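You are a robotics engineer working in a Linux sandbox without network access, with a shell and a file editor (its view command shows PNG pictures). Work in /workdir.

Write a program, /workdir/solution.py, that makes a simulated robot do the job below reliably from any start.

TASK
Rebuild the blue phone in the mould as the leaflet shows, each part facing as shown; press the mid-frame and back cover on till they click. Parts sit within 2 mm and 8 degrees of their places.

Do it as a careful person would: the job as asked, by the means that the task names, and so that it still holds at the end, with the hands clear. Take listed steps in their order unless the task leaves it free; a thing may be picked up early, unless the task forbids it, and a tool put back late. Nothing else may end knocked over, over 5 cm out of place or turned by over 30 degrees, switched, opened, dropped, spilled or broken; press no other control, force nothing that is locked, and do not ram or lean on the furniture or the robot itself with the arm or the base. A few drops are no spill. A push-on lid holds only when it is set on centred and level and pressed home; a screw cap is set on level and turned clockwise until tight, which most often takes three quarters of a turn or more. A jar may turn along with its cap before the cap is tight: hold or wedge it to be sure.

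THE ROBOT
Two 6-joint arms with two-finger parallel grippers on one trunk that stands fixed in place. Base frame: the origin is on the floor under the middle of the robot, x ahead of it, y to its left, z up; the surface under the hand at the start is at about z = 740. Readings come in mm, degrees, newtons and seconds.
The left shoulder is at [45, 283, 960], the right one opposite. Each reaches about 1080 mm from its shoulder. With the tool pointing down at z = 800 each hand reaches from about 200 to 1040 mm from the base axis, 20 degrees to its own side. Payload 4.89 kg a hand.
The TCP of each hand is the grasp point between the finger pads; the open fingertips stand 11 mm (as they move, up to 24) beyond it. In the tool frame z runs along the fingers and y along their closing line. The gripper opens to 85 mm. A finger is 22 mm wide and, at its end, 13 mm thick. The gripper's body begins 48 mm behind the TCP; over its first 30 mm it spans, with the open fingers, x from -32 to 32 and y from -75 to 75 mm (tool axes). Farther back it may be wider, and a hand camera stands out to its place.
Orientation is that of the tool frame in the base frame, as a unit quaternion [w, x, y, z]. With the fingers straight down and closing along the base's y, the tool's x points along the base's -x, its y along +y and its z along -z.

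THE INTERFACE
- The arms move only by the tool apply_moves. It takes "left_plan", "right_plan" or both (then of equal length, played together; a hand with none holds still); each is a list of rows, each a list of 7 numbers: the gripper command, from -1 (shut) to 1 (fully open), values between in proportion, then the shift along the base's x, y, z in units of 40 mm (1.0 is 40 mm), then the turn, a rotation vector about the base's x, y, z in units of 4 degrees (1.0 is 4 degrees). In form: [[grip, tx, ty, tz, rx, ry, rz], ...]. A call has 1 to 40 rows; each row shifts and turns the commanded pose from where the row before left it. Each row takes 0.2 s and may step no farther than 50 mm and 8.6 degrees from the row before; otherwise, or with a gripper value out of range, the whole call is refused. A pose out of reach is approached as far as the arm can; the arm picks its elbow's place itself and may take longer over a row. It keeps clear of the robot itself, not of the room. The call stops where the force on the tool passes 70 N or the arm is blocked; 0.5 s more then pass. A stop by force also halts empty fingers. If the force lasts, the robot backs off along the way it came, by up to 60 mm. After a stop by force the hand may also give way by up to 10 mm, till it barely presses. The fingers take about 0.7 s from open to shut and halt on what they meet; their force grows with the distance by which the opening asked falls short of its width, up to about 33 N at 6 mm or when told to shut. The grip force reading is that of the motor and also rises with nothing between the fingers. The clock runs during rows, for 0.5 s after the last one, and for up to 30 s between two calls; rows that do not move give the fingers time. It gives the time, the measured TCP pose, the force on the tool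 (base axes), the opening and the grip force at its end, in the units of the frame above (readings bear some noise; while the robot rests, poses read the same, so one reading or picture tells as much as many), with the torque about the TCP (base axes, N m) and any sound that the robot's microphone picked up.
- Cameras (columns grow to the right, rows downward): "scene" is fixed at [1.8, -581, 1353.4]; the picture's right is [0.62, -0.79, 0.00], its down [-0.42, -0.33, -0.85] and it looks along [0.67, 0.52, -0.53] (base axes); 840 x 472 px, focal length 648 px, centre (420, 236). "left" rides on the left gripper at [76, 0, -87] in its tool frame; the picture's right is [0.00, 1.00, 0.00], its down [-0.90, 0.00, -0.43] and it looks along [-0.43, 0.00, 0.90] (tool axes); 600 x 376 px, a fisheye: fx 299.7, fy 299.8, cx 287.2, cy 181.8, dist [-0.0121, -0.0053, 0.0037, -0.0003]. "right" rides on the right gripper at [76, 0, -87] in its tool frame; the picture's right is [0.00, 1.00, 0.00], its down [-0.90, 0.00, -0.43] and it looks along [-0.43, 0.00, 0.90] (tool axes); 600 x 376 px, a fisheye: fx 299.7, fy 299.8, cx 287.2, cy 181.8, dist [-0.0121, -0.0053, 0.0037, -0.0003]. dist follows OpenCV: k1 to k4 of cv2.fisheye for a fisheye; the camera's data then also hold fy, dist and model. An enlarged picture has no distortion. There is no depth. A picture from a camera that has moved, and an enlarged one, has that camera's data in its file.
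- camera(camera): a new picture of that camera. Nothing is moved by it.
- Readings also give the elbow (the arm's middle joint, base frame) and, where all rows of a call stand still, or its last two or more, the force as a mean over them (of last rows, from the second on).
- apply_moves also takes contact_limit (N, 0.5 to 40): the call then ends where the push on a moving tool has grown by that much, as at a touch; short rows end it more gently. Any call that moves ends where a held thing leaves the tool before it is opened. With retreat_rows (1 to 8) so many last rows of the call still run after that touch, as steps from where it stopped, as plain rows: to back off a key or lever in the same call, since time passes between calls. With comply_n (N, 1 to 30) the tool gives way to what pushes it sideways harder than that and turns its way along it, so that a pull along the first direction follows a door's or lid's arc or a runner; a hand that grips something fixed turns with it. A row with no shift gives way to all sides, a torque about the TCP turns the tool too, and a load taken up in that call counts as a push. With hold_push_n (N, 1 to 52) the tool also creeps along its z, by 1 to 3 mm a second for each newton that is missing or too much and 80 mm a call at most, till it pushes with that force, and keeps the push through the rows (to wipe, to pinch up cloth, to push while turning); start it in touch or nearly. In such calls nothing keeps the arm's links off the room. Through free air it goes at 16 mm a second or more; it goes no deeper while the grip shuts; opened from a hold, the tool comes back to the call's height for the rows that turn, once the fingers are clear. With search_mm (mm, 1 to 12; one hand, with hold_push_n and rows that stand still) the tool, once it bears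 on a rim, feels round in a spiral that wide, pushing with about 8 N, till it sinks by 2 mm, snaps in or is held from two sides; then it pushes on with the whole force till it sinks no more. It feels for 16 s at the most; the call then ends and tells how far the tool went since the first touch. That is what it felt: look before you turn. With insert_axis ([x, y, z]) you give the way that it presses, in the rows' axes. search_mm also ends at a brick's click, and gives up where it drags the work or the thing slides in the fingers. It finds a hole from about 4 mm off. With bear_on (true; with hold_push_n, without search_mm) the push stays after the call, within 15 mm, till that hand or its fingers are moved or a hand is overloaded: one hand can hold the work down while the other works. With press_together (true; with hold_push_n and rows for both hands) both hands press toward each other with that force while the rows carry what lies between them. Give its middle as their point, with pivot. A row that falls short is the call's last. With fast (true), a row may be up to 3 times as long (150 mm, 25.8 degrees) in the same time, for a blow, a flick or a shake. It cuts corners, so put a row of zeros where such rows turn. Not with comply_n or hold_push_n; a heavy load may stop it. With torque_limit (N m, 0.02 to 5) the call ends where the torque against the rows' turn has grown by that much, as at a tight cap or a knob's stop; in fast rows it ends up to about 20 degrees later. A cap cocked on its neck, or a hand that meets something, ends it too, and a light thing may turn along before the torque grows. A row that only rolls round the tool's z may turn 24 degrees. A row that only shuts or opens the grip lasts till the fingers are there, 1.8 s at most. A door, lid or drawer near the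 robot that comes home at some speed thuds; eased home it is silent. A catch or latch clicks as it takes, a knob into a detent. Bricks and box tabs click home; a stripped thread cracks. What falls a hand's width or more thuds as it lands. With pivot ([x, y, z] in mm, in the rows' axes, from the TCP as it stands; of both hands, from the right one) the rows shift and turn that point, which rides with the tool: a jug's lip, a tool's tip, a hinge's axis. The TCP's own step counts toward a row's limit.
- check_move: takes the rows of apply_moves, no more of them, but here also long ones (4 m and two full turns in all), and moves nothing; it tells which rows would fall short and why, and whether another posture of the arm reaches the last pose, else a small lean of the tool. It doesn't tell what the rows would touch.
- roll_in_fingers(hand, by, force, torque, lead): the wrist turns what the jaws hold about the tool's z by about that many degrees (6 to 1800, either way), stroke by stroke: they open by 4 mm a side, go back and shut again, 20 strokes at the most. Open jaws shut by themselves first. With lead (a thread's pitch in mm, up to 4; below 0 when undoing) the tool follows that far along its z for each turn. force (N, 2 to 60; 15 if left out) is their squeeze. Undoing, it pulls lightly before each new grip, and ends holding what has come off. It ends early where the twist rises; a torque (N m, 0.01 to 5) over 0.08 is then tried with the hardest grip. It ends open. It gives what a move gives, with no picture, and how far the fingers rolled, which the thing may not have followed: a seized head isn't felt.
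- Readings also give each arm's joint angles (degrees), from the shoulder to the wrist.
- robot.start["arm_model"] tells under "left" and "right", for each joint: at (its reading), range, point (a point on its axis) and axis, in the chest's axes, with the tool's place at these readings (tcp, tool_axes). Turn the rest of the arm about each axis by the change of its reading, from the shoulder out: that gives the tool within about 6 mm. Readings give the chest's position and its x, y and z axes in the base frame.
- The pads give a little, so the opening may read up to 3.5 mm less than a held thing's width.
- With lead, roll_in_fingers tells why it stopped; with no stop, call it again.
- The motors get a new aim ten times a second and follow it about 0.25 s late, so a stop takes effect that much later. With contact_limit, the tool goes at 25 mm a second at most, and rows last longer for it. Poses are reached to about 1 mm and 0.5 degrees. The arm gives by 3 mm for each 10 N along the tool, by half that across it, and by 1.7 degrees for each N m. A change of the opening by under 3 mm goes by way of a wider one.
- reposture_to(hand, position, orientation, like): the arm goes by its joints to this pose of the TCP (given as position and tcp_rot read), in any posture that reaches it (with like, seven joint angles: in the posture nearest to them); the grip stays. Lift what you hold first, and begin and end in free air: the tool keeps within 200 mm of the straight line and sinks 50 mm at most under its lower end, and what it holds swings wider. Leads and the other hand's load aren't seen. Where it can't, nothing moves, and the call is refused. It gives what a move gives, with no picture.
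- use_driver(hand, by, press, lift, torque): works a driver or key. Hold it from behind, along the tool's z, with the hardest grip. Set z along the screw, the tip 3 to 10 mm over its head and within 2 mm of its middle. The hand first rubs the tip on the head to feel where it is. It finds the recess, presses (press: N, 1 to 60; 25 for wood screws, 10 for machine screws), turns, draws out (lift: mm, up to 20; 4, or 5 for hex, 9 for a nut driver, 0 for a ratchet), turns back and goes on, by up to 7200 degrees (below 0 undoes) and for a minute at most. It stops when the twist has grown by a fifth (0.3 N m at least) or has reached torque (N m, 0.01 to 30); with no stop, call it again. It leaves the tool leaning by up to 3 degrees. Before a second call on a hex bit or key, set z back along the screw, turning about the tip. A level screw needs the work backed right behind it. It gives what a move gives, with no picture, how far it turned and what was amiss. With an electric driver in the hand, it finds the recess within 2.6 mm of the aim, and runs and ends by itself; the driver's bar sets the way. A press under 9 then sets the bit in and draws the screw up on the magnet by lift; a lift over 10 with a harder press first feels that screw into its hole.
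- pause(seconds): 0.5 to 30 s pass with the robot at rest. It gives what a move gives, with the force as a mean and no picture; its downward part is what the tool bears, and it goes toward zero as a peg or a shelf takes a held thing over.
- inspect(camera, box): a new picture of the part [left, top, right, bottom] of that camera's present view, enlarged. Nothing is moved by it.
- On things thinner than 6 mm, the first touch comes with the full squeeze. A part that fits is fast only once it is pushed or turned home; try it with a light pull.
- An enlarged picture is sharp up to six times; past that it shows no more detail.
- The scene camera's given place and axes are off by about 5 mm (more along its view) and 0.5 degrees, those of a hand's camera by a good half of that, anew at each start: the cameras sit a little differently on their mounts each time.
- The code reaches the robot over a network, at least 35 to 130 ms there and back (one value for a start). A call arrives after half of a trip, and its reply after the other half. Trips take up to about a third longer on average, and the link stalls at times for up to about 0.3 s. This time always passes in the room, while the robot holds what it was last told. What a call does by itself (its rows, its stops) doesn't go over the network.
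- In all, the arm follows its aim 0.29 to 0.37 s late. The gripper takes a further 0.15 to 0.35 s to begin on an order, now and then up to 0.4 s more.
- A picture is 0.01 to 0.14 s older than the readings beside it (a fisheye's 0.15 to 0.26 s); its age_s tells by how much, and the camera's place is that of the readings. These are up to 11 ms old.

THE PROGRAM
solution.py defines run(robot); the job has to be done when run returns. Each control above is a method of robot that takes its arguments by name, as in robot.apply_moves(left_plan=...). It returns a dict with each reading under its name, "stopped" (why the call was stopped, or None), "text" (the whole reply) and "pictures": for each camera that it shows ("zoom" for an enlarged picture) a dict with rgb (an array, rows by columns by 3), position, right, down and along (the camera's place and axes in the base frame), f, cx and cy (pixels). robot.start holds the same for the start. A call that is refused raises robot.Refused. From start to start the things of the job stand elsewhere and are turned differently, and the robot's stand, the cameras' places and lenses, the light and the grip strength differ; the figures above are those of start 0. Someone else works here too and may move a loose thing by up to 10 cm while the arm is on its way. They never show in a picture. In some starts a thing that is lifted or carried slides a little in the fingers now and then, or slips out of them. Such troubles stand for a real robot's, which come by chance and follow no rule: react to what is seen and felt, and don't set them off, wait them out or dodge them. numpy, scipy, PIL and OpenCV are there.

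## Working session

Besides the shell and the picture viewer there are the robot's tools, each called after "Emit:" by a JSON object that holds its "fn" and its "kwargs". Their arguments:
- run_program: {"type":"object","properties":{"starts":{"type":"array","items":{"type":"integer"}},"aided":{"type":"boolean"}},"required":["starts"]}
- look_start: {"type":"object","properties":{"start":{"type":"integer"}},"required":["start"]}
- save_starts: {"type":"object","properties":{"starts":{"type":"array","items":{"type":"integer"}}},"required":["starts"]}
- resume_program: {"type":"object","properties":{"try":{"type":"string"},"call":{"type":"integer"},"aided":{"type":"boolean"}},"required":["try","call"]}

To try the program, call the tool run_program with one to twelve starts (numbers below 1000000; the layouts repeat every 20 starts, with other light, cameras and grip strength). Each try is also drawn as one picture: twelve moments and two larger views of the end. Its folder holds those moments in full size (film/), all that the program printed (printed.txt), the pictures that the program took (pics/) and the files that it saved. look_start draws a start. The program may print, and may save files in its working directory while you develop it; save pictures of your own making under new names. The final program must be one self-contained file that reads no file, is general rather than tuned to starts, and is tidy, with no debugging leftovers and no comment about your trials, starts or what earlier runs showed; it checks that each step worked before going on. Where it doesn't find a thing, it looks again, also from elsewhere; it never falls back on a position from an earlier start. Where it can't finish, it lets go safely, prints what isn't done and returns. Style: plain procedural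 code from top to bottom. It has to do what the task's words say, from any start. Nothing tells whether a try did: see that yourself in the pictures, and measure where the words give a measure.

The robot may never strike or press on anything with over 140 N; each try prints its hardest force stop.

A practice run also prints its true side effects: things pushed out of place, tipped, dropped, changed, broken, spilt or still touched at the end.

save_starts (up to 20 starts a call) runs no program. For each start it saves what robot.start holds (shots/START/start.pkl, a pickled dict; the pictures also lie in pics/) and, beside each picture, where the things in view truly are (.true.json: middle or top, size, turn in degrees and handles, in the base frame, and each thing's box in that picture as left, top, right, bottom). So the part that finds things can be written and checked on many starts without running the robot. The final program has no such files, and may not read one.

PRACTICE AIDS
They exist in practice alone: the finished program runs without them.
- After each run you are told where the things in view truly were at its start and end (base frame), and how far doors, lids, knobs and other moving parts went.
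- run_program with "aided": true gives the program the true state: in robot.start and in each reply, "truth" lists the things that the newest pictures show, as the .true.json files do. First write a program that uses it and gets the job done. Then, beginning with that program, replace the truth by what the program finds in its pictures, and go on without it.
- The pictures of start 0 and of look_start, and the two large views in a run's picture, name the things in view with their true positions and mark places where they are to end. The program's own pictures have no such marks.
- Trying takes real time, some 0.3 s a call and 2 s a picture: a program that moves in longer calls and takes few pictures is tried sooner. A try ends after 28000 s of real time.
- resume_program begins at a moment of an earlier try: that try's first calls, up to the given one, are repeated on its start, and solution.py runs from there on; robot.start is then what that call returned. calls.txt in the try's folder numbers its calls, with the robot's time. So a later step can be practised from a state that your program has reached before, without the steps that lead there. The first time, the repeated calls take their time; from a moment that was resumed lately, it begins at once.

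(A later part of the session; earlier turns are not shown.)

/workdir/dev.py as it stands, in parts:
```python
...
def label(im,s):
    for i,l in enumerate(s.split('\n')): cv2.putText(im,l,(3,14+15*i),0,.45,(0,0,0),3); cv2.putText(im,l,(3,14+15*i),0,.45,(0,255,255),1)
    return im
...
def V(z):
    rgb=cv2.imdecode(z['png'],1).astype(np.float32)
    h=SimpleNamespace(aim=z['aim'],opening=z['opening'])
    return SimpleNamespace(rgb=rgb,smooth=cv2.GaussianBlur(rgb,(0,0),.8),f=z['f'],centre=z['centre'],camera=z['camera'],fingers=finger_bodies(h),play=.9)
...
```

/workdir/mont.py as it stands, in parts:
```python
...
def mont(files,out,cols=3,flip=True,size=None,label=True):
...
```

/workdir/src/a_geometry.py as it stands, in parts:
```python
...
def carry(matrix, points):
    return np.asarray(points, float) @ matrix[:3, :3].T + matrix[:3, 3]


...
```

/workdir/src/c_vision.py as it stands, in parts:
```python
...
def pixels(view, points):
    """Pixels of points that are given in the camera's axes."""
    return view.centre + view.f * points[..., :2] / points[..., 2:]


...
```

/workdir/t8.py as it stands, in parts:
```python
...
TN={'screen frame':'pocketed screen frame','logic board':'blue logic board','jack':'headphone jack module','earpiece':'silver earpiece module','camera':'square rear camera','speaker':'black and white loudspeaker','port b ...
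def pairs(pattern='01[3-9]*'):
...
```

```bash
cd /workdir && cat src/g_handle* src/h_job*
```

```text
# ---------------------------------------------------------------- handling
# A hold is the pose of a part in the tool's axes, and whether that is known well enough to seat the part.

SQUEEZE = 3


def holding(hand):
    return hand.opening > hand.asked + 1.4


def let_go(hand):
    set_opening(hand, hand.opening + 2 * GAP)
    back_off(hand, 30)


def deviation(name, place, target):
    """How far a part's corners are from those of a target pose: at most sideways, and their heights over it."""
    corners = hull_points(name)
    errors = carry(inv(target) @ place, corners) - corners
    return norm(errors[:, :2], axis=1).max(), errors[:, 2]


def watch(hand, name, hold, view, leeway):
    """Measures the held part anew. A small one that has slid by more than leeway is no longer known."""
    doubt = spread((1.5, 1.5, 0.02), (0.3, 0.3, 1 if name == 'motor' else 3)) if is_small(name) else spread(3, 6)
    found = fit([view], name, hand.aim @ hold.pose, doubt, 2.5 if is_small(name) else 5)
    place = inv(hand.aim) @ found.pose
    slid = is_small(name) and deviation(name, place, hold.pose)[0] > leeway
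    hold.known &= holding(hand) and found.support > 0.45 and not slid
    if hold.known:
        hold.pose = place


def hover(hand, name, grasp):
    """Brings the fingers to just over a grasp by a last look at the part, and gives the hand's pose for it or None."""
    body, tool = BODIES[name], grasp.pose @ pose((0, 0, -tip_length(grasp.width)))
    hand.asked = grasp.width + 2 * GAP
    if travel(hand, tool @ pose((0, 0, -35)), CLEAR_HEIGHT) or touch(hand, tool @ pose((0, 0, -12)), 4):
        return None
    doubt = spread((1.5, 1.5, 0.3), (0.5, 0.5, 2)) if is_small(name) else spread(1.5, 1.5)
    found = fit([look(hand, centre_of(name), body.radius + 10)], name, world.parts[name], doubt, 2.5, blockers(name))
    shift = (found.pose @ inv(world.parts[name]) @ grasp.pose)[:3, 3] - grasp.pose[:3, 3]
    if found.support < 0.4 or norm(shift) > 4 or norm(six_of(inv(tool) @ hand.aim)[3:]) > 3:
        return None
    tool, world.parts[name] = pose(0.7 * shift) @ tool, pose(0.7 * shift) @ world.parts[name]
    move(hand, tool @ pose((0, 0, -8)))
    return tool


def approach(hand, name, grasp):
    """Brings the open fingers round a part, and tells whether they got there."""
    tool, beyond = hover(hand, name, grasp), 2.5 * grasp.grounded
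    if tool is None:
        return False
    short = touch(hand, tool @ pose((0, 0, beyond)))
    grasp.flush &= short > 0
    return short - beyond < min(2.2, grasp.bite)


def pick(hand, name, grasp):
    """Takes hold of a part and lifts it. Gives the hold, or None if the fingers didn't get it."""
    if approach(hand, name, grasp):
        for asked in grasp.width - SQUEEZE - np.array([0, 3.2, 6.4]):
            if not holding(hand):
                set_opening(hand, max(0, asked))
    if not holding(hand) or hand.opening > grasp.width + 3:
        if hand.asked < grasp.width:
            set_opening(hand, grasp.width + 2 * GAP)
        back_off(hand, 30)
        return None
    hold = SimpleNamespace(pose=inv(hand.aim) @ world.parts[name], known=grasp.flush or not is_small(name))
    if grasp.flush:
        hold.pose[2, 3] = tip_length(hand.opening)
    watch(hand, name, hold, look(hand, centre_of(name), BODIES[name].radius + 8), 4)
    move(hand, raised(hand.aim, 25), stride=12)
    if hold.known:
        watch(hand, name, hold, look(hand, (hand.aim @ hold.pose)[:3, 3], BODIES[name].radius + 8), 0.6)
    return hold


def take_to(hand, name, hold, goal):
    """Carries a held part to a pose of the hand, low but clear of all that lies on the bench."""
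    hanging = [tool[2, 3] - carry(tool @ hold.pose, hull_points(name))[:, 2].min() for tool in (hand.aim, goal)]
    return travel(hand, goal, 28 + max(tip_length(hand.opening), *hanging))


def lay_down(hand, name, hold):
    """Lays a held part on a free spot, as nearly face up and as nearly turned to its seat as the hand can."""
    pitch = np.degrees(np.arctan2(hold.pose[0, 2], -hold.pose[2, 2]))
    lean = pose(turn=(0, np.clip(pitch, -greatest_lean(-1), greatest_lean(1)), 0))
    fingers, options = hand_points(hand.opening) + (0, 0, tip_length(hand.opening)), []
    for turn in (0, 90, 180, 270):
        spot = free_spot(name, turn)
        tool = upright((0, 0, 0), yaw_of(spot @ inv(hold.pose))) @ lean
        corners = carry(tool @ hold.pose, hull_points(name))
        tool[:3, 3] = spot[:3, 3] - (*corners[:, :2].mean(0), min(corners[:, 2].min(), carry(tool, fingers)[:, 2].min()))
        reach = leaflet_overlap(carry(tool, fingers), spot[:3, 3])
        twist = abs(wrist_turn(hand, tool))
        options.append((abs(wrap(turn)) / 2 + twist / 3 + 1000 * (twist > WRIST_RANGE - 10) + 20 * reach, tool))
    tool = min(options, key=lambda option: option[0])[1]
    take_to(hand, name, hold, raised(tool, 12))
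    if holding(hand):
        touch(hand, raised(tool, -4), 1.5)


def bring_to_seat(hand, name, hold, seat):
    """Steers a held part by sight to just over its seat, and tells whether it is there."""
    base = 'mould' if is_large(name) else 'screen frame'
    home = world.mould if is_large(name) else world.parts[base]
    in_phone = widened(height_map(others(name, world.placed)), 1)
    if take_to(hand, name, hold, raised(seat @ inv(hold.pose), 12)):
        return False
    spare = 0
    for attempt in range(18):
        view = look(hand, seat[:3, 3], max(45, BODIES[name].radius + 12))
        watch(hand, name, hold, view, 0.6)
        tips = seat @ inv(hold.pose) @ pose((0, 0, tip_length(hand.opening)))
        height = release_height(name, carry(tips, hand_points(hand.opening)), in_phone) + spare
        found = fit([view], base, home, spread(1.2, 0.15), 3, blockers(base, {name: hand.aim @ hold.pose}))
        if not hold.known or height > 8 or found.support < 0.3:
            break
        target = raised(found.pose @ inv(home) @ seat, height)
        sideways, heights = deviation(name, hand.aim @ hold.pose, target)
        if sideways < 0.45 + 0.25 * is_large(name) + 0.035 * attempt and abs(heights.mean()) < 1:
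            return True
        error = six_of(inv(hand.aim) @ target @ inv(hold.pose))
        goal = hand.aim @ pose_of(error * (1 if norm(error[:3]) > 2.5 else max(0.3, 1 / (attempt + 1))))
        spare += 0.6 * bool(move(hand, raised(goal, 3), goal, stride=3, rest=2, contact_limit=3))
    move(hand, raised(hand.aim, 20), stride=10)
    return False


def drag_part(hand, name, drag):
    world.failed += [drag.pose, pose(centre_of(name))]
    tool = hover(hand, name, drag)
    if tool is not None and touch(hand, raised(tool, -6)):
        move(hand, pose(drag.shift) @ hand.aim, stride=2, hold_push_n=3)
        world.parts[name] = pose(drag.shift) @ world.parts[name]
    back_off(hand, 30)


def move_part(name, to_seat):
    """Picks a part up and puts it down again: in its seat if that is asked and can be done, else on a free spot.

    Tells whether it was let go over its seat or has fallen there. Otherwise the part has been looked for anew.
    """
    hand = hand_for(centre_of(name))
    grasp = choose_grasp(hand, name, to_seat)
    awkward = grasp is None or (grasp.cost > 7 and tried(pose(centre_of(name))) < 0.2)
    drag = choose_drag(hand, name, to_seat) if awkward else None
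    if drag and (grasp is None or drag.cost < grasp.cost):
        drag_part(hand, name, drag)
        find(name)
        return False
    if grasp is None:
        raise Trouble(f'there is no room to grasp the {name}')
    hold, seated = pick(hand, name, grasp), False
    if hold is None:
        world.failed.append(grasp.pose)
    else:
        seated = hold.known and grasp.seat is not None and bring_to_seat(hand, name, hold, grasp.seat)
        if not seated and holding(hand):
            lay_down(hand, name, hold)
        place = hand.aim @ hold.pose
        world.parts[name] = grasp.seat if seated else raised(place, -clearance(height_map(others(name)), place[:3, 3]))
        let_go(hand)
    if not seated:
        find(name)
        place = world.parts[name]
        seated = to_seat and hold is not None and deviation(name, place, nearest_seat(name, place))[0] < 3
    return seated


def clicked():
    return 'snap' in world.sounds or 'click' in world.sounds


def press(name):
    """Presses a part on until it clicks, in its middle, since a push near an end would lever the clips open."""
    hand, top = world.hand, carry(world.parts[name], (0, 0, BODIES[name].size[2]))
    tool = raised(upright(top, square_yaw(hand, top)), tip_length(0))
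    hand.asked = 0
    travel(hand, raised(tool, 10), CLEAR_HEIGHT)
    touch(hand, raised(tool, -4))
    for force in (10, 14, 20, 28):
        if not clicked():
            play(hand, [[0] * 6] * 6, hold_push_n=force)
    back_off(hand, 25)
    hand.aim = reading(hand.side)
    return clicked()


# ---------------------------------------------------------------- the job

ORDER = ['screen frame', *SEATS]
PRESSED = ['mid-frame', 'back cover']
ATTEMPTS = 16


def align(views, name, place):
    """Corrects the views' cameras by a thing whose pose is known."""
    for view in views:
        found = fit([view], name, place, spread(2, 0.2), 4.5, blockers(name))
        if found.support > 0.35:
            view.camera, view.play = place @ inv(found.pose) @ view.camera, 0.1


def misplaced(names, headroom, attempt):
    """Looks at parts in the phone, and gives those that aren't in their seats."""
    seats = np.array([seat_of(name)[:3, 3] for name in names])
    radius = max(BODIES[name].radius for name in names)
    views = close_views(seats[0] + (0, 0, 3), max(radius + 10, 35), attempt)
    wrong = []
    align(views, *(('mould', world.mould) if is_large(names[0]) else ('screen frame', world.parts['screen frame'])))
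    for name in names:
        found = fit(views, name, world.parts[name], spread(1.5, 4), 2.5, blockers(name))
        seat = nearest_seat(name, found.pose)
        sideways, heights = deviation(name, found.pose, seat)
        if found.support < 0.4 or sideways > 1.6 or heights.max() > 1.2 + headroom:
            wrong.append(name)
        elif name == 'screen frame':
            world.parts[name] = pose((*found.pose[:2, 3], seat[2, 3]), (0, 0, yaw_of(found.pose)))
            align(views, name, world.parts[name])
        else:
            world.parts[name] = seat
    return wrong


def check_phone(names, headroom=0):
    """Takes the parts that two looks show out of their seats off the list of placed ones."""
    for name in misplaced(names, headroom, 0):
        if misplaced([name], headroom, 1):
            world.placed.remove(name)
            find(name)


def footprint(name):
    return cv2.convexHull(np.float32(carry(world.parts[name], hull_points(name))[:, :2]))


def in_the_way(name):
    """Whether a loose part lies on the mould or on another part."""
    x, y, z = on_bench(carry(world.parts[name], hull_points(name))).T
    below = [other for other in others(name) if centre_of(other)[2] < centre_of(name)[2]]
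    return (((abs(x) < 48) & (abs(y) < 80) & (z > 1)).any()
            or any(cv2.intersectConvexConvex(footprint(name), footprint(other))[0] > 20 for other in below))


def put_aside(name):
    for _ in range(ATTEMPTS):
        if not in_the_way(name):
            return
        move_part(name, False)
    raise Trouble(f'the {name} could not be put aside')


def prepare():
    """Finds the mould and the parts, calibrates both hands and clears the mould."""
    move(world.idle, rest_pose(world.idle))
    world.mould = find_mould(world.hand)
    calibrate(world.hand)
    change_hands()
    calibrate(world.hand)
    survey = wide_views(carry(world.mould, TILES[::world.hand.sign]), 0)
    for name in sorted(ORDER, key=lambda name: -BODIES[name].radius):
        find(name, survey)
    for name in sorted(ORDER, key=lambda name: -centre_of(name)[2]):
        put_aside(name)
    gauge_fingertips(world.hand)
    change_hands()
    gauge_fingertips(world.hand)


def assemble():
    attempts = dict.fromkeys(ORDER, 0)
    while len(world.placed) < len(ORDER):
        name = next(name for name in ORDER if name not in world.placed)
        attempts[name] += 1
        if attempts[name] > ATTEMPTS:
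            raise Trouble(f'the {name} could not be seated')
        world.sounds = ''
        if not move_part(name, True):
            continue
        world.placed.append(name)
        if name not in PRESSED:
            check_phone(world.placed[:])
            continue
        check_phone([name], 4)
        if name in world.placed and not press(name):
            world.placed.remove(name)
            put_aside(name)
            if name == 'mid-frame':
                check_phone(world.placed[:])
    if 'pop' in world.sounds:
        del world.placed[-len(PRESSED):]
        raise Trouble('a clip has popped open')


def clear_hands():
    """Sets down what the working hand may still hold, and takes the hand away."""
    hand = world.hand
    if holding(hand):
        touch(hand, raised(hand.aim, -80), 2)
        let_go(hand)
    hand.asked = min(85, max(hand.asked, hand.opening))
    move(hand, raised(hand.aim, max(0, BENCH_HEIGHT + 200 - hand.aim[2, 3])), rest_pose(hand))


def run(robot):
    world.robot, world.reply = robot, robot.start
    world.parts, world.placed, world.failed, world.sounds = {}, [], [], ''
    world.hand, world.idle = new_hand('left'), new_hand('right')
    try:
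        prepare()
        assemble()
        print('The phone is rebuilt.')
    except (Trouble, robot.Refused) as trouble:
        print(f'Stopped: {trouble}. Not done:', ', '.join(name for name in ORDER if name not in world.placed))
    clear_hands()
```

```bash
cd /workdir && cat t8.py t7.py dev.py tail_dev.py tail_res.py summ.py; ls runs
```

```text
# recognition on saved close view pairs: python t8.py name [neg]
from dev import *
TN={'screen frame':'pocketed screen frame','logic board':'blue logic board','jack':'headphone jack module','earpiece':'silver earpiece module','camera':'square rear camera','speaker':'black and white loudspeaker','port board':'green port board','motor':'round vibration motor','battery':'yellow-banded battery','mid-frame':'small mid-frame','back cover':'blue back cover'}
def pairs(pattern='01[3-9]*'):
    for d in sorted(glob.glob('/workdir/runs/'+pattern)):
        try: L=pickle.load(open(d+'/views.pkl','rb'))
        except Exception: continue
        i=0
        while i<len(L)-1:
            a,b=L[i],L[i+1]
            if a['by']==b['by']=='view_from' and np.allclose(a['point'],b['point']) and a['mould'] is not None and i>9 and norm(a['camera'][:3,3]-a['point'])<300:
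                yield d.split('/')[-1],i,a,b; i+=1
            i+=1
def setworld(z):
    world.mould=z['mould']; world.parts=dict(z['parts']); world.placed=list(z['placed']); world.failed=[]
if __name__=='__main__':
    name=sys.argv[1]; neg=len(sys.argv)>2; M=[]
    for d,i,a,b in pairs():
        t=b['truth'].get(TN[name])
        if not t or not a['fits'] or a['fits'][0][0]!=name or name in a['placed']: continue
        near=norm(np.array(t['centre'])-a['point'])<20
        if near==neg: continue
        setworld(a); vs=[V(a),V(b)]
        r=recognise(vs,name,a['point'],22,180 if neg or t['tilt']>55 else 60,blockers(name))
        if r is None: print(d,i,None); continue
        c=carry(r.pose,BODIES[name].middle); M.append(merit(r))
        print(d,i,f's{r.support:.2f} c{r.colour:.2f} m{merit(r):.2f}',(c-t['centre']).round(1) if not neg else on_bench(c).round(),f'dyaw {wrap(yaw_of(r.pose)-t["yaw"]):.0f} tilt {tilt_of(r.pose):.0f}/{t["tilt"]}')
    print('merit min/mean/max',np.min(M).round(2),np.mean(M).round(2),np.max(M).round(2))
from dev import *
def draw(name,g=None,r=45,k=8):
    H=height_map(world.parts); c=on_bench(centre_of(name)); cc=cells_of(c)
    w=H[cc[1]-2*r:cc[1]+2*r,cc[0]-2*r:cc[0]+2*r]
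    im=cv2.applyColorMap(np.uint8(np.clip((w+9)*11,0,255)),cv2.COLORMAP_TURBO); im=cv2.resize(im,None,fx=k/2,fy=k/2,interpolation=cv2.INTER_NEAREST)
    if g is not None:
        for p in on_bench(carry(g.pose,hand_points(g.width)[:198])): cv2.circle(im,tuple(np.int32((p[:2]-c[:2]+r)*k)),2,(255,255,255),-1)
        if hasattr(g,'shift'): cv2.arrowedLine(im,(r*k,r*k),tuple(np.int32((on_bench(centre_of(name)+g.shift)[:2]-c[:2]+r)*k)),(0,0,0),3)
    return np.ascontiguousarray(im[::-1])
def state(run,call):
    st=[s for s in pickle.load(open(f'/workdir/runs/{run}/states.pkl','rb')) if s[0]==call][-1]
    vars(world).update(pickle.loads(st[2])); return st[1]
if __name__=='__main__':
    ims=[]
    for run,call,n in [('016_start19',84,0),('016_start19',106,0),('016_start19',128,0),('016_start19',139,0),('016_start13',88,0),('016_start13',107,0),('016_start19',84,'jack'),('016_start13',88,'motor')]:
        n=state(run,call) if not n else (state(run,call),n)[1]; world.failed=[]; h=world.hand
        g0=choose_grasp(h,n,False)
        t0=time.time(); g=choose_drag(h,n,False)
        print(run,n,g0 and round(g0.cost,1),g and (g.shift,g.cost,g.pose[:3,3]-centre_of(n)),time.time()-t0)
        ims.append(cv2.resize(draw(n,g,r=45 if is_small(n) else 100),(400,400)))
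    mont(ims,'v/a.png',4,flip=False)
import glob,sys,time,pickle
for f in sorted(glob.glob('/workdir/src/[a-z]_*.py')): exec(compile(open(f).read(),f,'exec'))
from data import load,NAMES
from mont import mont
np.set_printoptions(suppress=True,precision=2,linewidth=200)
KEY=dict(frame='screen frame',board='logic board',jack='jack',ear='earpiece',cam='camera',spk='speaker',port='port board',motor='motor',batt='battery',mid='mid-frame',cover='back cover',mould='mould')
def mkview(z,HE=np.eye(4)):
    C=np.eye(4); C[:3,:3]=Rotation.from_matrix(np.c_[z['right'],z['down'],z['along']]).as_matrix(); C[:3,3]=z['position']
    rgb=z['rgb'].astype(np.float32)
    return SimpleNamespace(rgb=rgb,smooth=cv2.GaussianBlur(rgb,(0,0),.8),f=z['f'],centre=np.array([z['cx'],z['cy']])-.5,camera=C@HE,fingers=[],play=.6)
def overlay(view,items,crop=None,size=300,blockers=()):
    im=view.rgb[...,::-1].astype(np.uint8).copy(); k=2; im=cv2.resize(im,None,fx=k,fy=k,interpolation=cv2.INTER_CUBIC); c=None
    for name,P in items:
        seen=inv(view.camera)@P; b=BODIES[name]
        e=visible_edges(b,seen,[(o,inv(view.camera)@p) for o,p in [*blockers,*view.fingers]])
        uv=(pixels(view,carry(seen,e[0]))+.5)*k-.5
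        for u in uv: cv2.circle(im,tuple(np.int32(np.clip(u,-1e4,1e4)*16)),24,(0,255,0) if c is None else (255,0,255),-1,cv2.LINE_AA,4)
        if c is None: m=carry(seen,b.middle); c=pixels(view,m)*k; r=int(view.f*k*(crop or b.radius*1.3+3)/m[2])
    if c is not None and crop!=0:
        im=cv2.getRectSubPix(im,(2*r,2*r),(float(c[0]),float(c[1])))
    return cv2.resize(im,(size,size*im.shape[0]//im.shape[1]),interpolation=cv2.INTER_AREA)
def label(im,s):
    for i,l in enumerate(s.split('\n')): cv2.putText(im,l,(3,14+15*i),0,.45,(0,0,0),3); cv2.putText(im,l,(3,14+15*i),0,.45,(0,255,255),1)
    return im
def loadviews(d):
    out=[]
    for z in pickle.load(open(glob.glob(f'/workdir/runs/{d}*')[0]+'/views.pkl' if '/' not in d else d,'rb')):
        out.append(z)
    return out
def V(z):
    rgb=cv2.imdecode(z['png'],1).astype(np.float32)
    h=SimpleNamespace(aim=z['aim'],opening=z['opening'])
    return SimpleNamespace(rgb=rgb,smooth=cv2.GaussianBlur(rgb,(0,0),.8),f=z['f'],centre=z['centre'],camera=z['camera'],fingers=finger_bodies(h),play=.9)
def show(d,idx,cols=4,size=400,crop=0,out='v/a.png',dots=True):
    L=loadviews(d); ims=[]
    for i in idx:
        z=L[i]; im=overlay(V(z),z['fits'] if dots else [],crop=crop,size=size); ims.append(label(np.ascontiguousarray(im[::-1,::-1]),str(i)))
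    mont(ims,out,cols,flip=False)


import pickle,time,sys
np.set_printoptions(suppress=True,precision=2,linewidth=200)
VIEWS=[]; TRUTH={}; STATES=[]
NAMES={'screen frame':'pocketed screen frame','logic board':'blue logic board','jack':'headphone jack module','earpiece':'silver earpiece module','camera':'square rear camera','speaker':'black and white loudspeaker','port board':'green port board','motor':'round vibration motor','battery':'yellow-banded battery','mid-frame':'small mid-frame','back cover':'blue back cover'}
LOG=open('log.txt','w'); T0=time.process_time()
def log(*a): print(f'[{world.robot.n}]',*a,file=LOG,flush=True)
def note(r):
    t=r.get('truth') or []
    if isinstance(t,dict): t=t.get('things',[])
    for x in t: TRUTH[x['name']]=x
class Spy:
    def __init__(s,r): s.r=r; s.start=r.start; s.Refused=r.Refused; s.n=0; note(r.start)
    def __getattr__(s,k):
        def f(**a):
            r=getattr(s.r,k)(**a); note(r); s.n+=1
            if r.get('heard'): log('HEARD',r['heard'])
            if r.get('stopped'): log('   stop',sys._getframe(3).f_code.co_name,sys._getframe(4).f_code.co_name,str(r['stopped'])[:110],r.get(world.hand.side+'_wrist_force'))
            return r
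        return f
def tr(name):
    t=TRUTH.get(NAMES.get(name)); return t and (t['centre'],t['yaw'],t['tilt'])
_look=look
def look(hand,point,radius):
    v=_look(hand,point,radius); v.n=len(VIEWS)
    VIEWS.append(dict(png=cv2.imencode('.jpg',v.rgb.astype(np.uint8),[1,96])[1],f=v.f,centre=v.centre,camera=v.camera,aim=hand.aim,mount=hand.mount,opening=hand.opening,side=hand.side,call=world.robot.n,fits=[],truth=dict(TRUTH),by=sys._getframe(1).f_code.co_name,point=point,parts=dict(world.parts),placed=list(world.placed),mould=getattr(world,'mould',None)))
    return v
_fit=fit
def fit(views,name,guess,*a):
    r=_fit(views,name,guess,*a); by=sys._getframe(1).f_code.co_name
    if by in ('watch','hover','bring_to_seat','misplaced','align','gauge_fingertips'):
        for v in views: VIEWS[v.n]['fits'].append((name,VIEWS[v.n]['camera']@inv(v.camera)@r.pose))
        if by!='align' or r.support<.6: log('   ',by,'v',views[0].n,name,f's{r.support:.2f} c{r.colour:.2f}',six_of(inv(guess)@r.pose),tr(name) if by in ('misplaced','hover') else '')
    return r
_rec=recognise
def recognise(views,name,*a):
    r=_rec(views,name,*a)
    if r:
        for v in views: VIEWS[v.n]['fits'].append((name,r.pose))
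        log('  recognise v',views[0].n,name,f's{r.support:.2f} c{r.colour:.2f}',carry(r.pose,BODIES[name].middle),f'yaw {yaw_of(r.pose):.1f} tilt {tilt_of(r.pose):.1f}',tr(name))
    else: log('  recognise v',views[0].n,name,None,tr(name))
    return r
_dev=deviation
def deviation(name,place,target):
    r=_dev(name,place,target); by=sys._getframe(1).f_code.co_name
    if by!='watch': log('      dev',by,name,f'side {r[0]:.2f} h {r[1].min():.2f}..{r[1].max():.2f}',six_of(inv(target)@place))
    return r
def traced(fn,show):
    f=globals()[fn]
    def g(*a):
        r=f(*a); log(fn,*show(r,*a)); return r
    globals()[fn]=g
traced('find',lambda r,n,*a:(n,centre_of(n),f'yaw {yaw_of(world.parts[n]):.1f} tilt {tilt_of(world.parts[n]):.1f}',tr(n),f'cpu {time.process_time()-T0:.0f}'))
traced('sightings',lambda r,n,v,l:(n,l,np.array(r).round().tolist()))
traced('calibrate',lambda r,h:(h.side,six_of(h.mount),six_of(world.mould)))
traced('gauge_fingertips',lambda r,h:(h.side,six_of(h.mount)))
traced('choose_grasp',lambda r,h,n,t:(h.side,n,r and (' '.join(f'{k} {float(v):.1f}' for k,v in vars(r).items() if k not in('pose','seat')),'direct' if r.seat is not None else 'INDIRECT',f'wrist {wrist_turn(h,r.pose):.0f} lean {tilt_of(r.pose@DOWN):.0f}')))
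traced('choose_drag',lambda r,h,n,t:(h.side,n,r and (f'cost {r.cost:.1f}',r.shift,r.pose[:3,3]-centre_of(n))))
traced('drag_part',lambda *a:())
traced('touch',lambda r,*a:(f'short {r:.1f}',))
traced('approach',lambda r,*a:(r,))
traced('pick',lambda r,h,n,g:(n,r and (r.known,six_of(DOWN@pose((0,0,-tip_length(h.opening)))@r.pose)),h.asked,h.opening,world.reply[h.side+'_finger_force']))
traced('release_height',lambda r,*a:()) if 0 else None
traced('lay_down',lambda r,h,n,*a:(n,on_bench(h.aim[:3,3]),holding(h)))
traced('bring_to_seat',lambda r,h,n,hold,s:(n,r,hold.known,holding(h),'height',((h.aim@hold.pose)[2,3]-s[2,3]).round(1)))
traced('misplaced',lambda r,*a:(r,))
traced('press',lambda r,*a:(r,))
_mp=move_part
def move_part(name,to_seat):
    STATES.append((world.robot.n,name,pickle.dumps({k:v for k,v in vars(world).items() if k not in('robot','reply')}))); log('==== move_part',name,to_seat,'clock',world.reply['clock'])
    return _mp(name,to_seat)
_run=run
def run(robot):
    try: _run(Spy(robot))
    finally:
        pickle.dump(VIEWS,open('views.pkl','wb')); pickle.dump(STATES,open('states.pkl','wb')); log('END',[(n,tr(n)) for n in ORDER]); print('calls',world.robot.n,'views',len(VIEWS),'cpu',round(time.process_time()-T0))


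def resume(robot,run_dir,call):
    st=[s for s in pickle.load(open(f'/workdir/runs/{run_dir}/states.pkl','rb')) if s[0]==call][-1]
    vars(world).update(pickle.loads(st[2])); world.robot=Spy(robot); world.robot.n=call
    world.reply=world.robot.pause(seconds=.5)
def dump():
    pickle.dump(VIEWS,open('views.pkl','wb')); pickle.dump(STATES,open('states.pkl','wb'))
import sys,glob,re
for d in sorted(glob.glob(f'/workdir/runs/{sys.argv[1]}*'),key=lambda d:int(d.split('start')[-1])):
    try: L=open(d+'/log.txt').read().split('\n')
    except Exception: print(d,'no log'); continue
    out=[]; cur=None; n=0
    for l in L:
        m=re.match(r'\[(\d+)\] (.*)',l)
        if not m: continue
        c,t=m.group(1),m.group(2).strip()
        if t.startswith('==== move_part'):
            w=t.split(); nm=' '.join(w[2:-3]); out.append(f'| {nm.split()[0][:5]}'+('' if w[-3]=='True' else '(aside)')); n=0
        elif t.startswith('choose_grasp'):
            if 'INDIRECT' in t and 'aside' not in out[-1]: out.append('ind')
            if t.endswith('None'): out.append('NOGRASP')
        elif t.startswith('drag_part'): out.append(f'DRAG@{c}')
        elif t.startswith('approach False'): out.append(f'APPR@{c}')
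        elif t.startswith('pick') and ' None ' in t: out.append(f'MISS@{c}')
        elif t.startswith('pick') and 'False' in t: out.append('unk')
        elif t.startswith('dev bring'): n+=1
        elif t.startswith('bring_to_seat') and not t.startswith('bring_to_seat v'): out.append(f'{n}' if 'True True True' in t else f'BRING{n}@{c}')
        elif t.startswith('stop') and 'left the tool' in t: out.append(f'SLIP@{c}')
        elif t.startswith('stop') and 'changed by as much' not in t: out.append(f'STOP@{c}')
        elif t.startswith('stop bring'): out.append('c')
        elif t.startswith('misplaced [') and t!='misplaced []': out.append('?'+t[10:].replace("'",''))
        elif t.startswith('HEARD'): out.append(t[6:])
        elif t.startswith('press False'): out.append(f'NOCLICK@{c}')
        elif t.startswith('recognise v'):
            s=re.search(r' s([\d.]+) c(-?[\d.]+)',t)
            if not s or float(s.group(1))<.5 or float(s.group(1))+float(s.group(2))<1.15: out.append('~'+t.split()[3][:3])
    p=open(d+'/printed.txt').read().strip().split('\n')
    print(d.split('/')[-1],' '.join(out),'=>',p[-2][:90] if len(p)>1 else '',p[-1][:80]); print()
002_start0
003_start0
004_start0
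005_start0
006_start0
007_start0
007_start1
008_start2
009_start1
009_start13
009_start19
009_start2
009_start3
009_start8
010_start0
011_start0
012_start0
013_start0
013_start4
014_start0
015_start0
016_start1
016_start13
016_start19
016_start2
016_start3
016_start8
017_start19
018_start13
018_start19
018_start4
018_start5
018_start6
018_start7
019_start6
020_start6
021_start19
```

```bash
cd /workdir && cat > t9.py <<'E'
from t8 import *
ims=[]
for d,i,a,b in pairs('0[01]*'):
    t=b['truth'].get(TN['motor'])
    if not t or not a['fits'] or a['fits'][0][0]!='motor' or 'motor' in a['placed']: continue
    if norm(np.array(t['centre'])-a['point'])>20: continue
    if t['tilt']<5 and len(ims)>5 and np.random.rand()<.7: continue
    for z in (a,b):
        v=V(z); c=pixels(v,carry(inv(v.camera),t['centre'])); r=int(v.f*11/norm(v.camera[:3,3]-t['centre']))
        im=cv2.getRectSubPix(v.rgb[...,::-1].astype(np.uint8),(2*r,2*r),(float(c[0]),float(c[1])))
        ims.append(label(cv2.resize(im,(150,150),interpolation=cv2.INTER_CUBIC),f'{d[:3]}s{d[9:]} {i} t{t["tilt"]:.0f}'))
print(len(ims)); mont(ims[:60],'v/a.png',10,flip=False)
E
python t9.py; time python t8.py motor
```

```text
013_start0 37 s0.75 c0.82 m1.57 [-0.7 -0.4 -0.7] dyaw 31 tilt 2/0
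013_start4 37 s0.80 c0.74 m1.53 [-1.3 -1.1  0.8] dyaw 112 tilt 2/0
016_start1 45 s0.86 c0.83 m1.69 [-0.1  0.9  1.2] dyaw -85 tilt 0/0
016_start1 50 s0.81 c0.69 m1.50 [ 1.7 -0.1 -2.4] dyaw 45 tilt 1/0
016_start13 39 s0.51 c0.18 m0.68 [-0.6  0.1  2.4] dyaw -90 tilt 91/90
016_start19 37 s0.75 c0.88 m1.63 [ 0.2 -0.3 -2.6] dyaw -125 tilt 3/0
016_start2 37 s0.82 c0.72 m1.54 [0.8 0.3 0.2] dyaw 107 tilt 2/0
016_start3 37 s0.72 c0.87 m1.59 [-0.3 -2.  -1.1] dyaw -51 tilt 4/0
016_start8 37 s0.79 c0.67 m1.46 [ 0.6 -1.7 -0.5] dyaw 90 tilt 0/0
018_start13 43 s0.52 c0.18 m0.71 [0.1 0.  1.2] dyaw -109 tilt 91/90
018_start13 121 s0.76 c0.33 m1.09 [ 0.   0.3 -0.8] dyaw 103 tilt 178/180
018_start13 133 s0.78 c0.29 m1.07 [-1.1 -0.9 -0.4] dyaw -91 tilt 179/180
018_start13 136 s0.79 c0.27 m1.06 [-0.   0.8  0.9] dyaw -75 tilt 178/180
018_start13 139 s0.83 c0.32 m1.15 [-1.1 -0.1  0.2] dyaw -50 tilt 179/180
018_start13 142 s0.79 c0.29 m1.08 [-0.  -1.1  0.4] dyaw -151 tilt 179/180
018_start13 145 s0.76 c0.29 m1.05 [-0.4 -0.7  1.6] dyaw 26 tilt 178/180
018_start13 148 s0.79 c0.28 m1.07 [ 0.2  0.1 -1. ] dyaw 58 tilt 179/180
018_start13 151 s0.86 c0.30 m1.16 [-0.2 -0.4  0.4] dyaw -4 tilt 179/180
018_start13 154 s0.82 c0.32 m1.15 [-1.3 -1.   1.9] dyaw -137 tilt 179/180
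018_start13 157 s0.79 c0.29 m1.08 [-1.6 -1.6  1.8] dyaw 26 tilt 179/180
018_start13 160 s0.78 c0.27 m1.05 [-1.4 -0.4  2.4] dyaw -149 tilt 178/180
018_start13 163 s0.75 c0.26 m1.01 [-0.6 -0.3  2.4] dyaw -48 tilt 178/180
018_start13 166 s0.84 c0.32 m1.16 [-0.8 -0.9  1.2] dyaw -120 tilt 179/180
018_start13 169 s0.79 c0.31 m1.10 [-0.3 -0.9 -0.3] dyaw -107 tilt 179/180
018_start13 172 s0.77 c0.27 m1.04 [ 0.5 -1.1  0.4] dyaw 28 tilt 179/180
018_start19 37 s0.77 c0.88 m1.65 [-0.1  0.2 -0.9] dyaw 142 tilt 3/0
018_start4 37 s0.81 c0.73 m1.54 [-0.  -1.1  1.1] dyaw 92 tilt 2/0
018_start5 37 s0.76 c0.83 m1.60 [-0.4 -1.5 -1.8] dyaw -32 tilt 2/0
018_start6 37 s0.79 c0.78 m1.57 [ 0.3 -0.5  0.1] dyaw 0 tilt 3/0
018_start7 37 s0.87 c0.86 m1.74 [-0.   0.5  0.5] dyaw -15 tilt 1/0
018_start7 42 s0.82 c0.74 m1.56 [ 0.2 -0.9  0.8] dyaw 7 tilt 0/0
merit min/mean/max 0.68 1.29 1.74Traceback (most recent call last):
  File "/workdir/t9.py", line 3, in <module>
    for d,i,a,b in pairs('0[01]*'):
                   ~~~~~^^^^^^^^^^
  File "/workdir/t8.py", line 11, in pairs
    if a['by']==b['by']=='view_from' and np.allclose(a['point'],b['point']) and a['mould'] is not None and i>9 and norm(a['camera'][:3,3]-a['point'])<300:
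       ~^^^^^^
KeyError: 'by'

real	1m33.921s
user	2m2.180s
sys	0m11.373s
```

View /workdir/v/a.png

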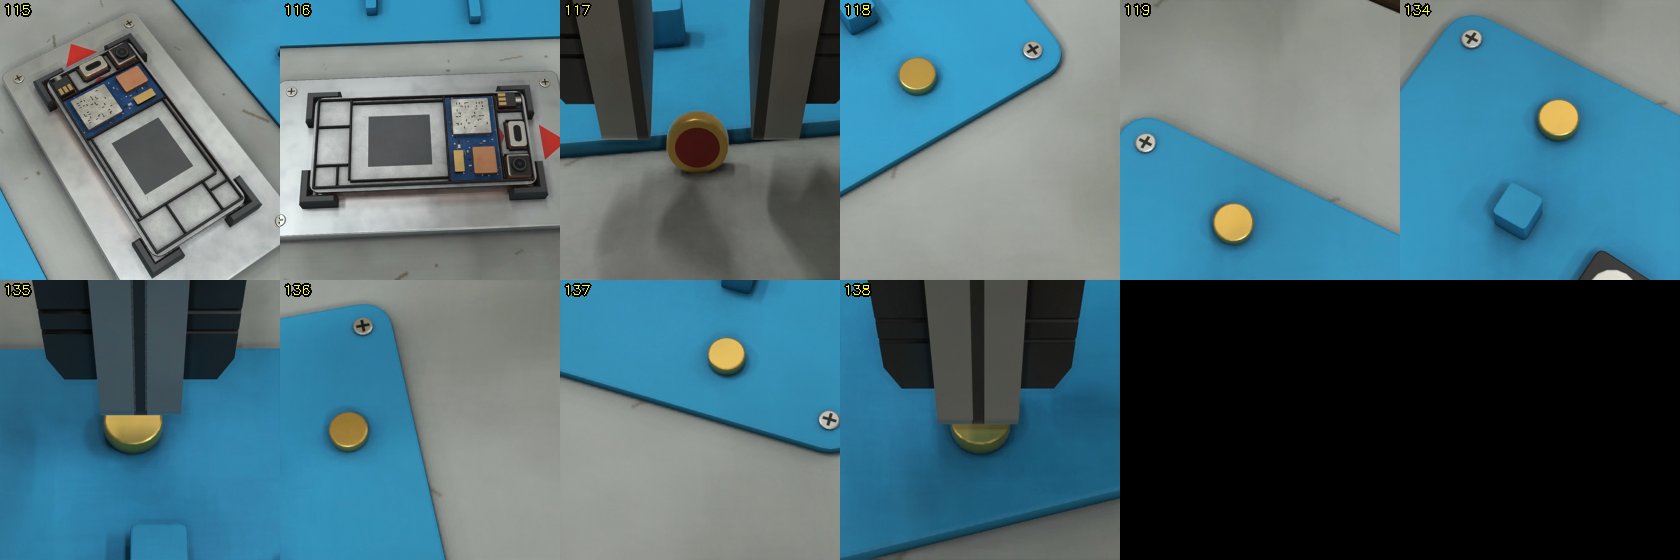

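```bash
cd /workdir && sed -i "s/pairs('0\[01\]\*')/pairs('01[3-9]*')/" t9.py && python t9.py
```

```text
44
```

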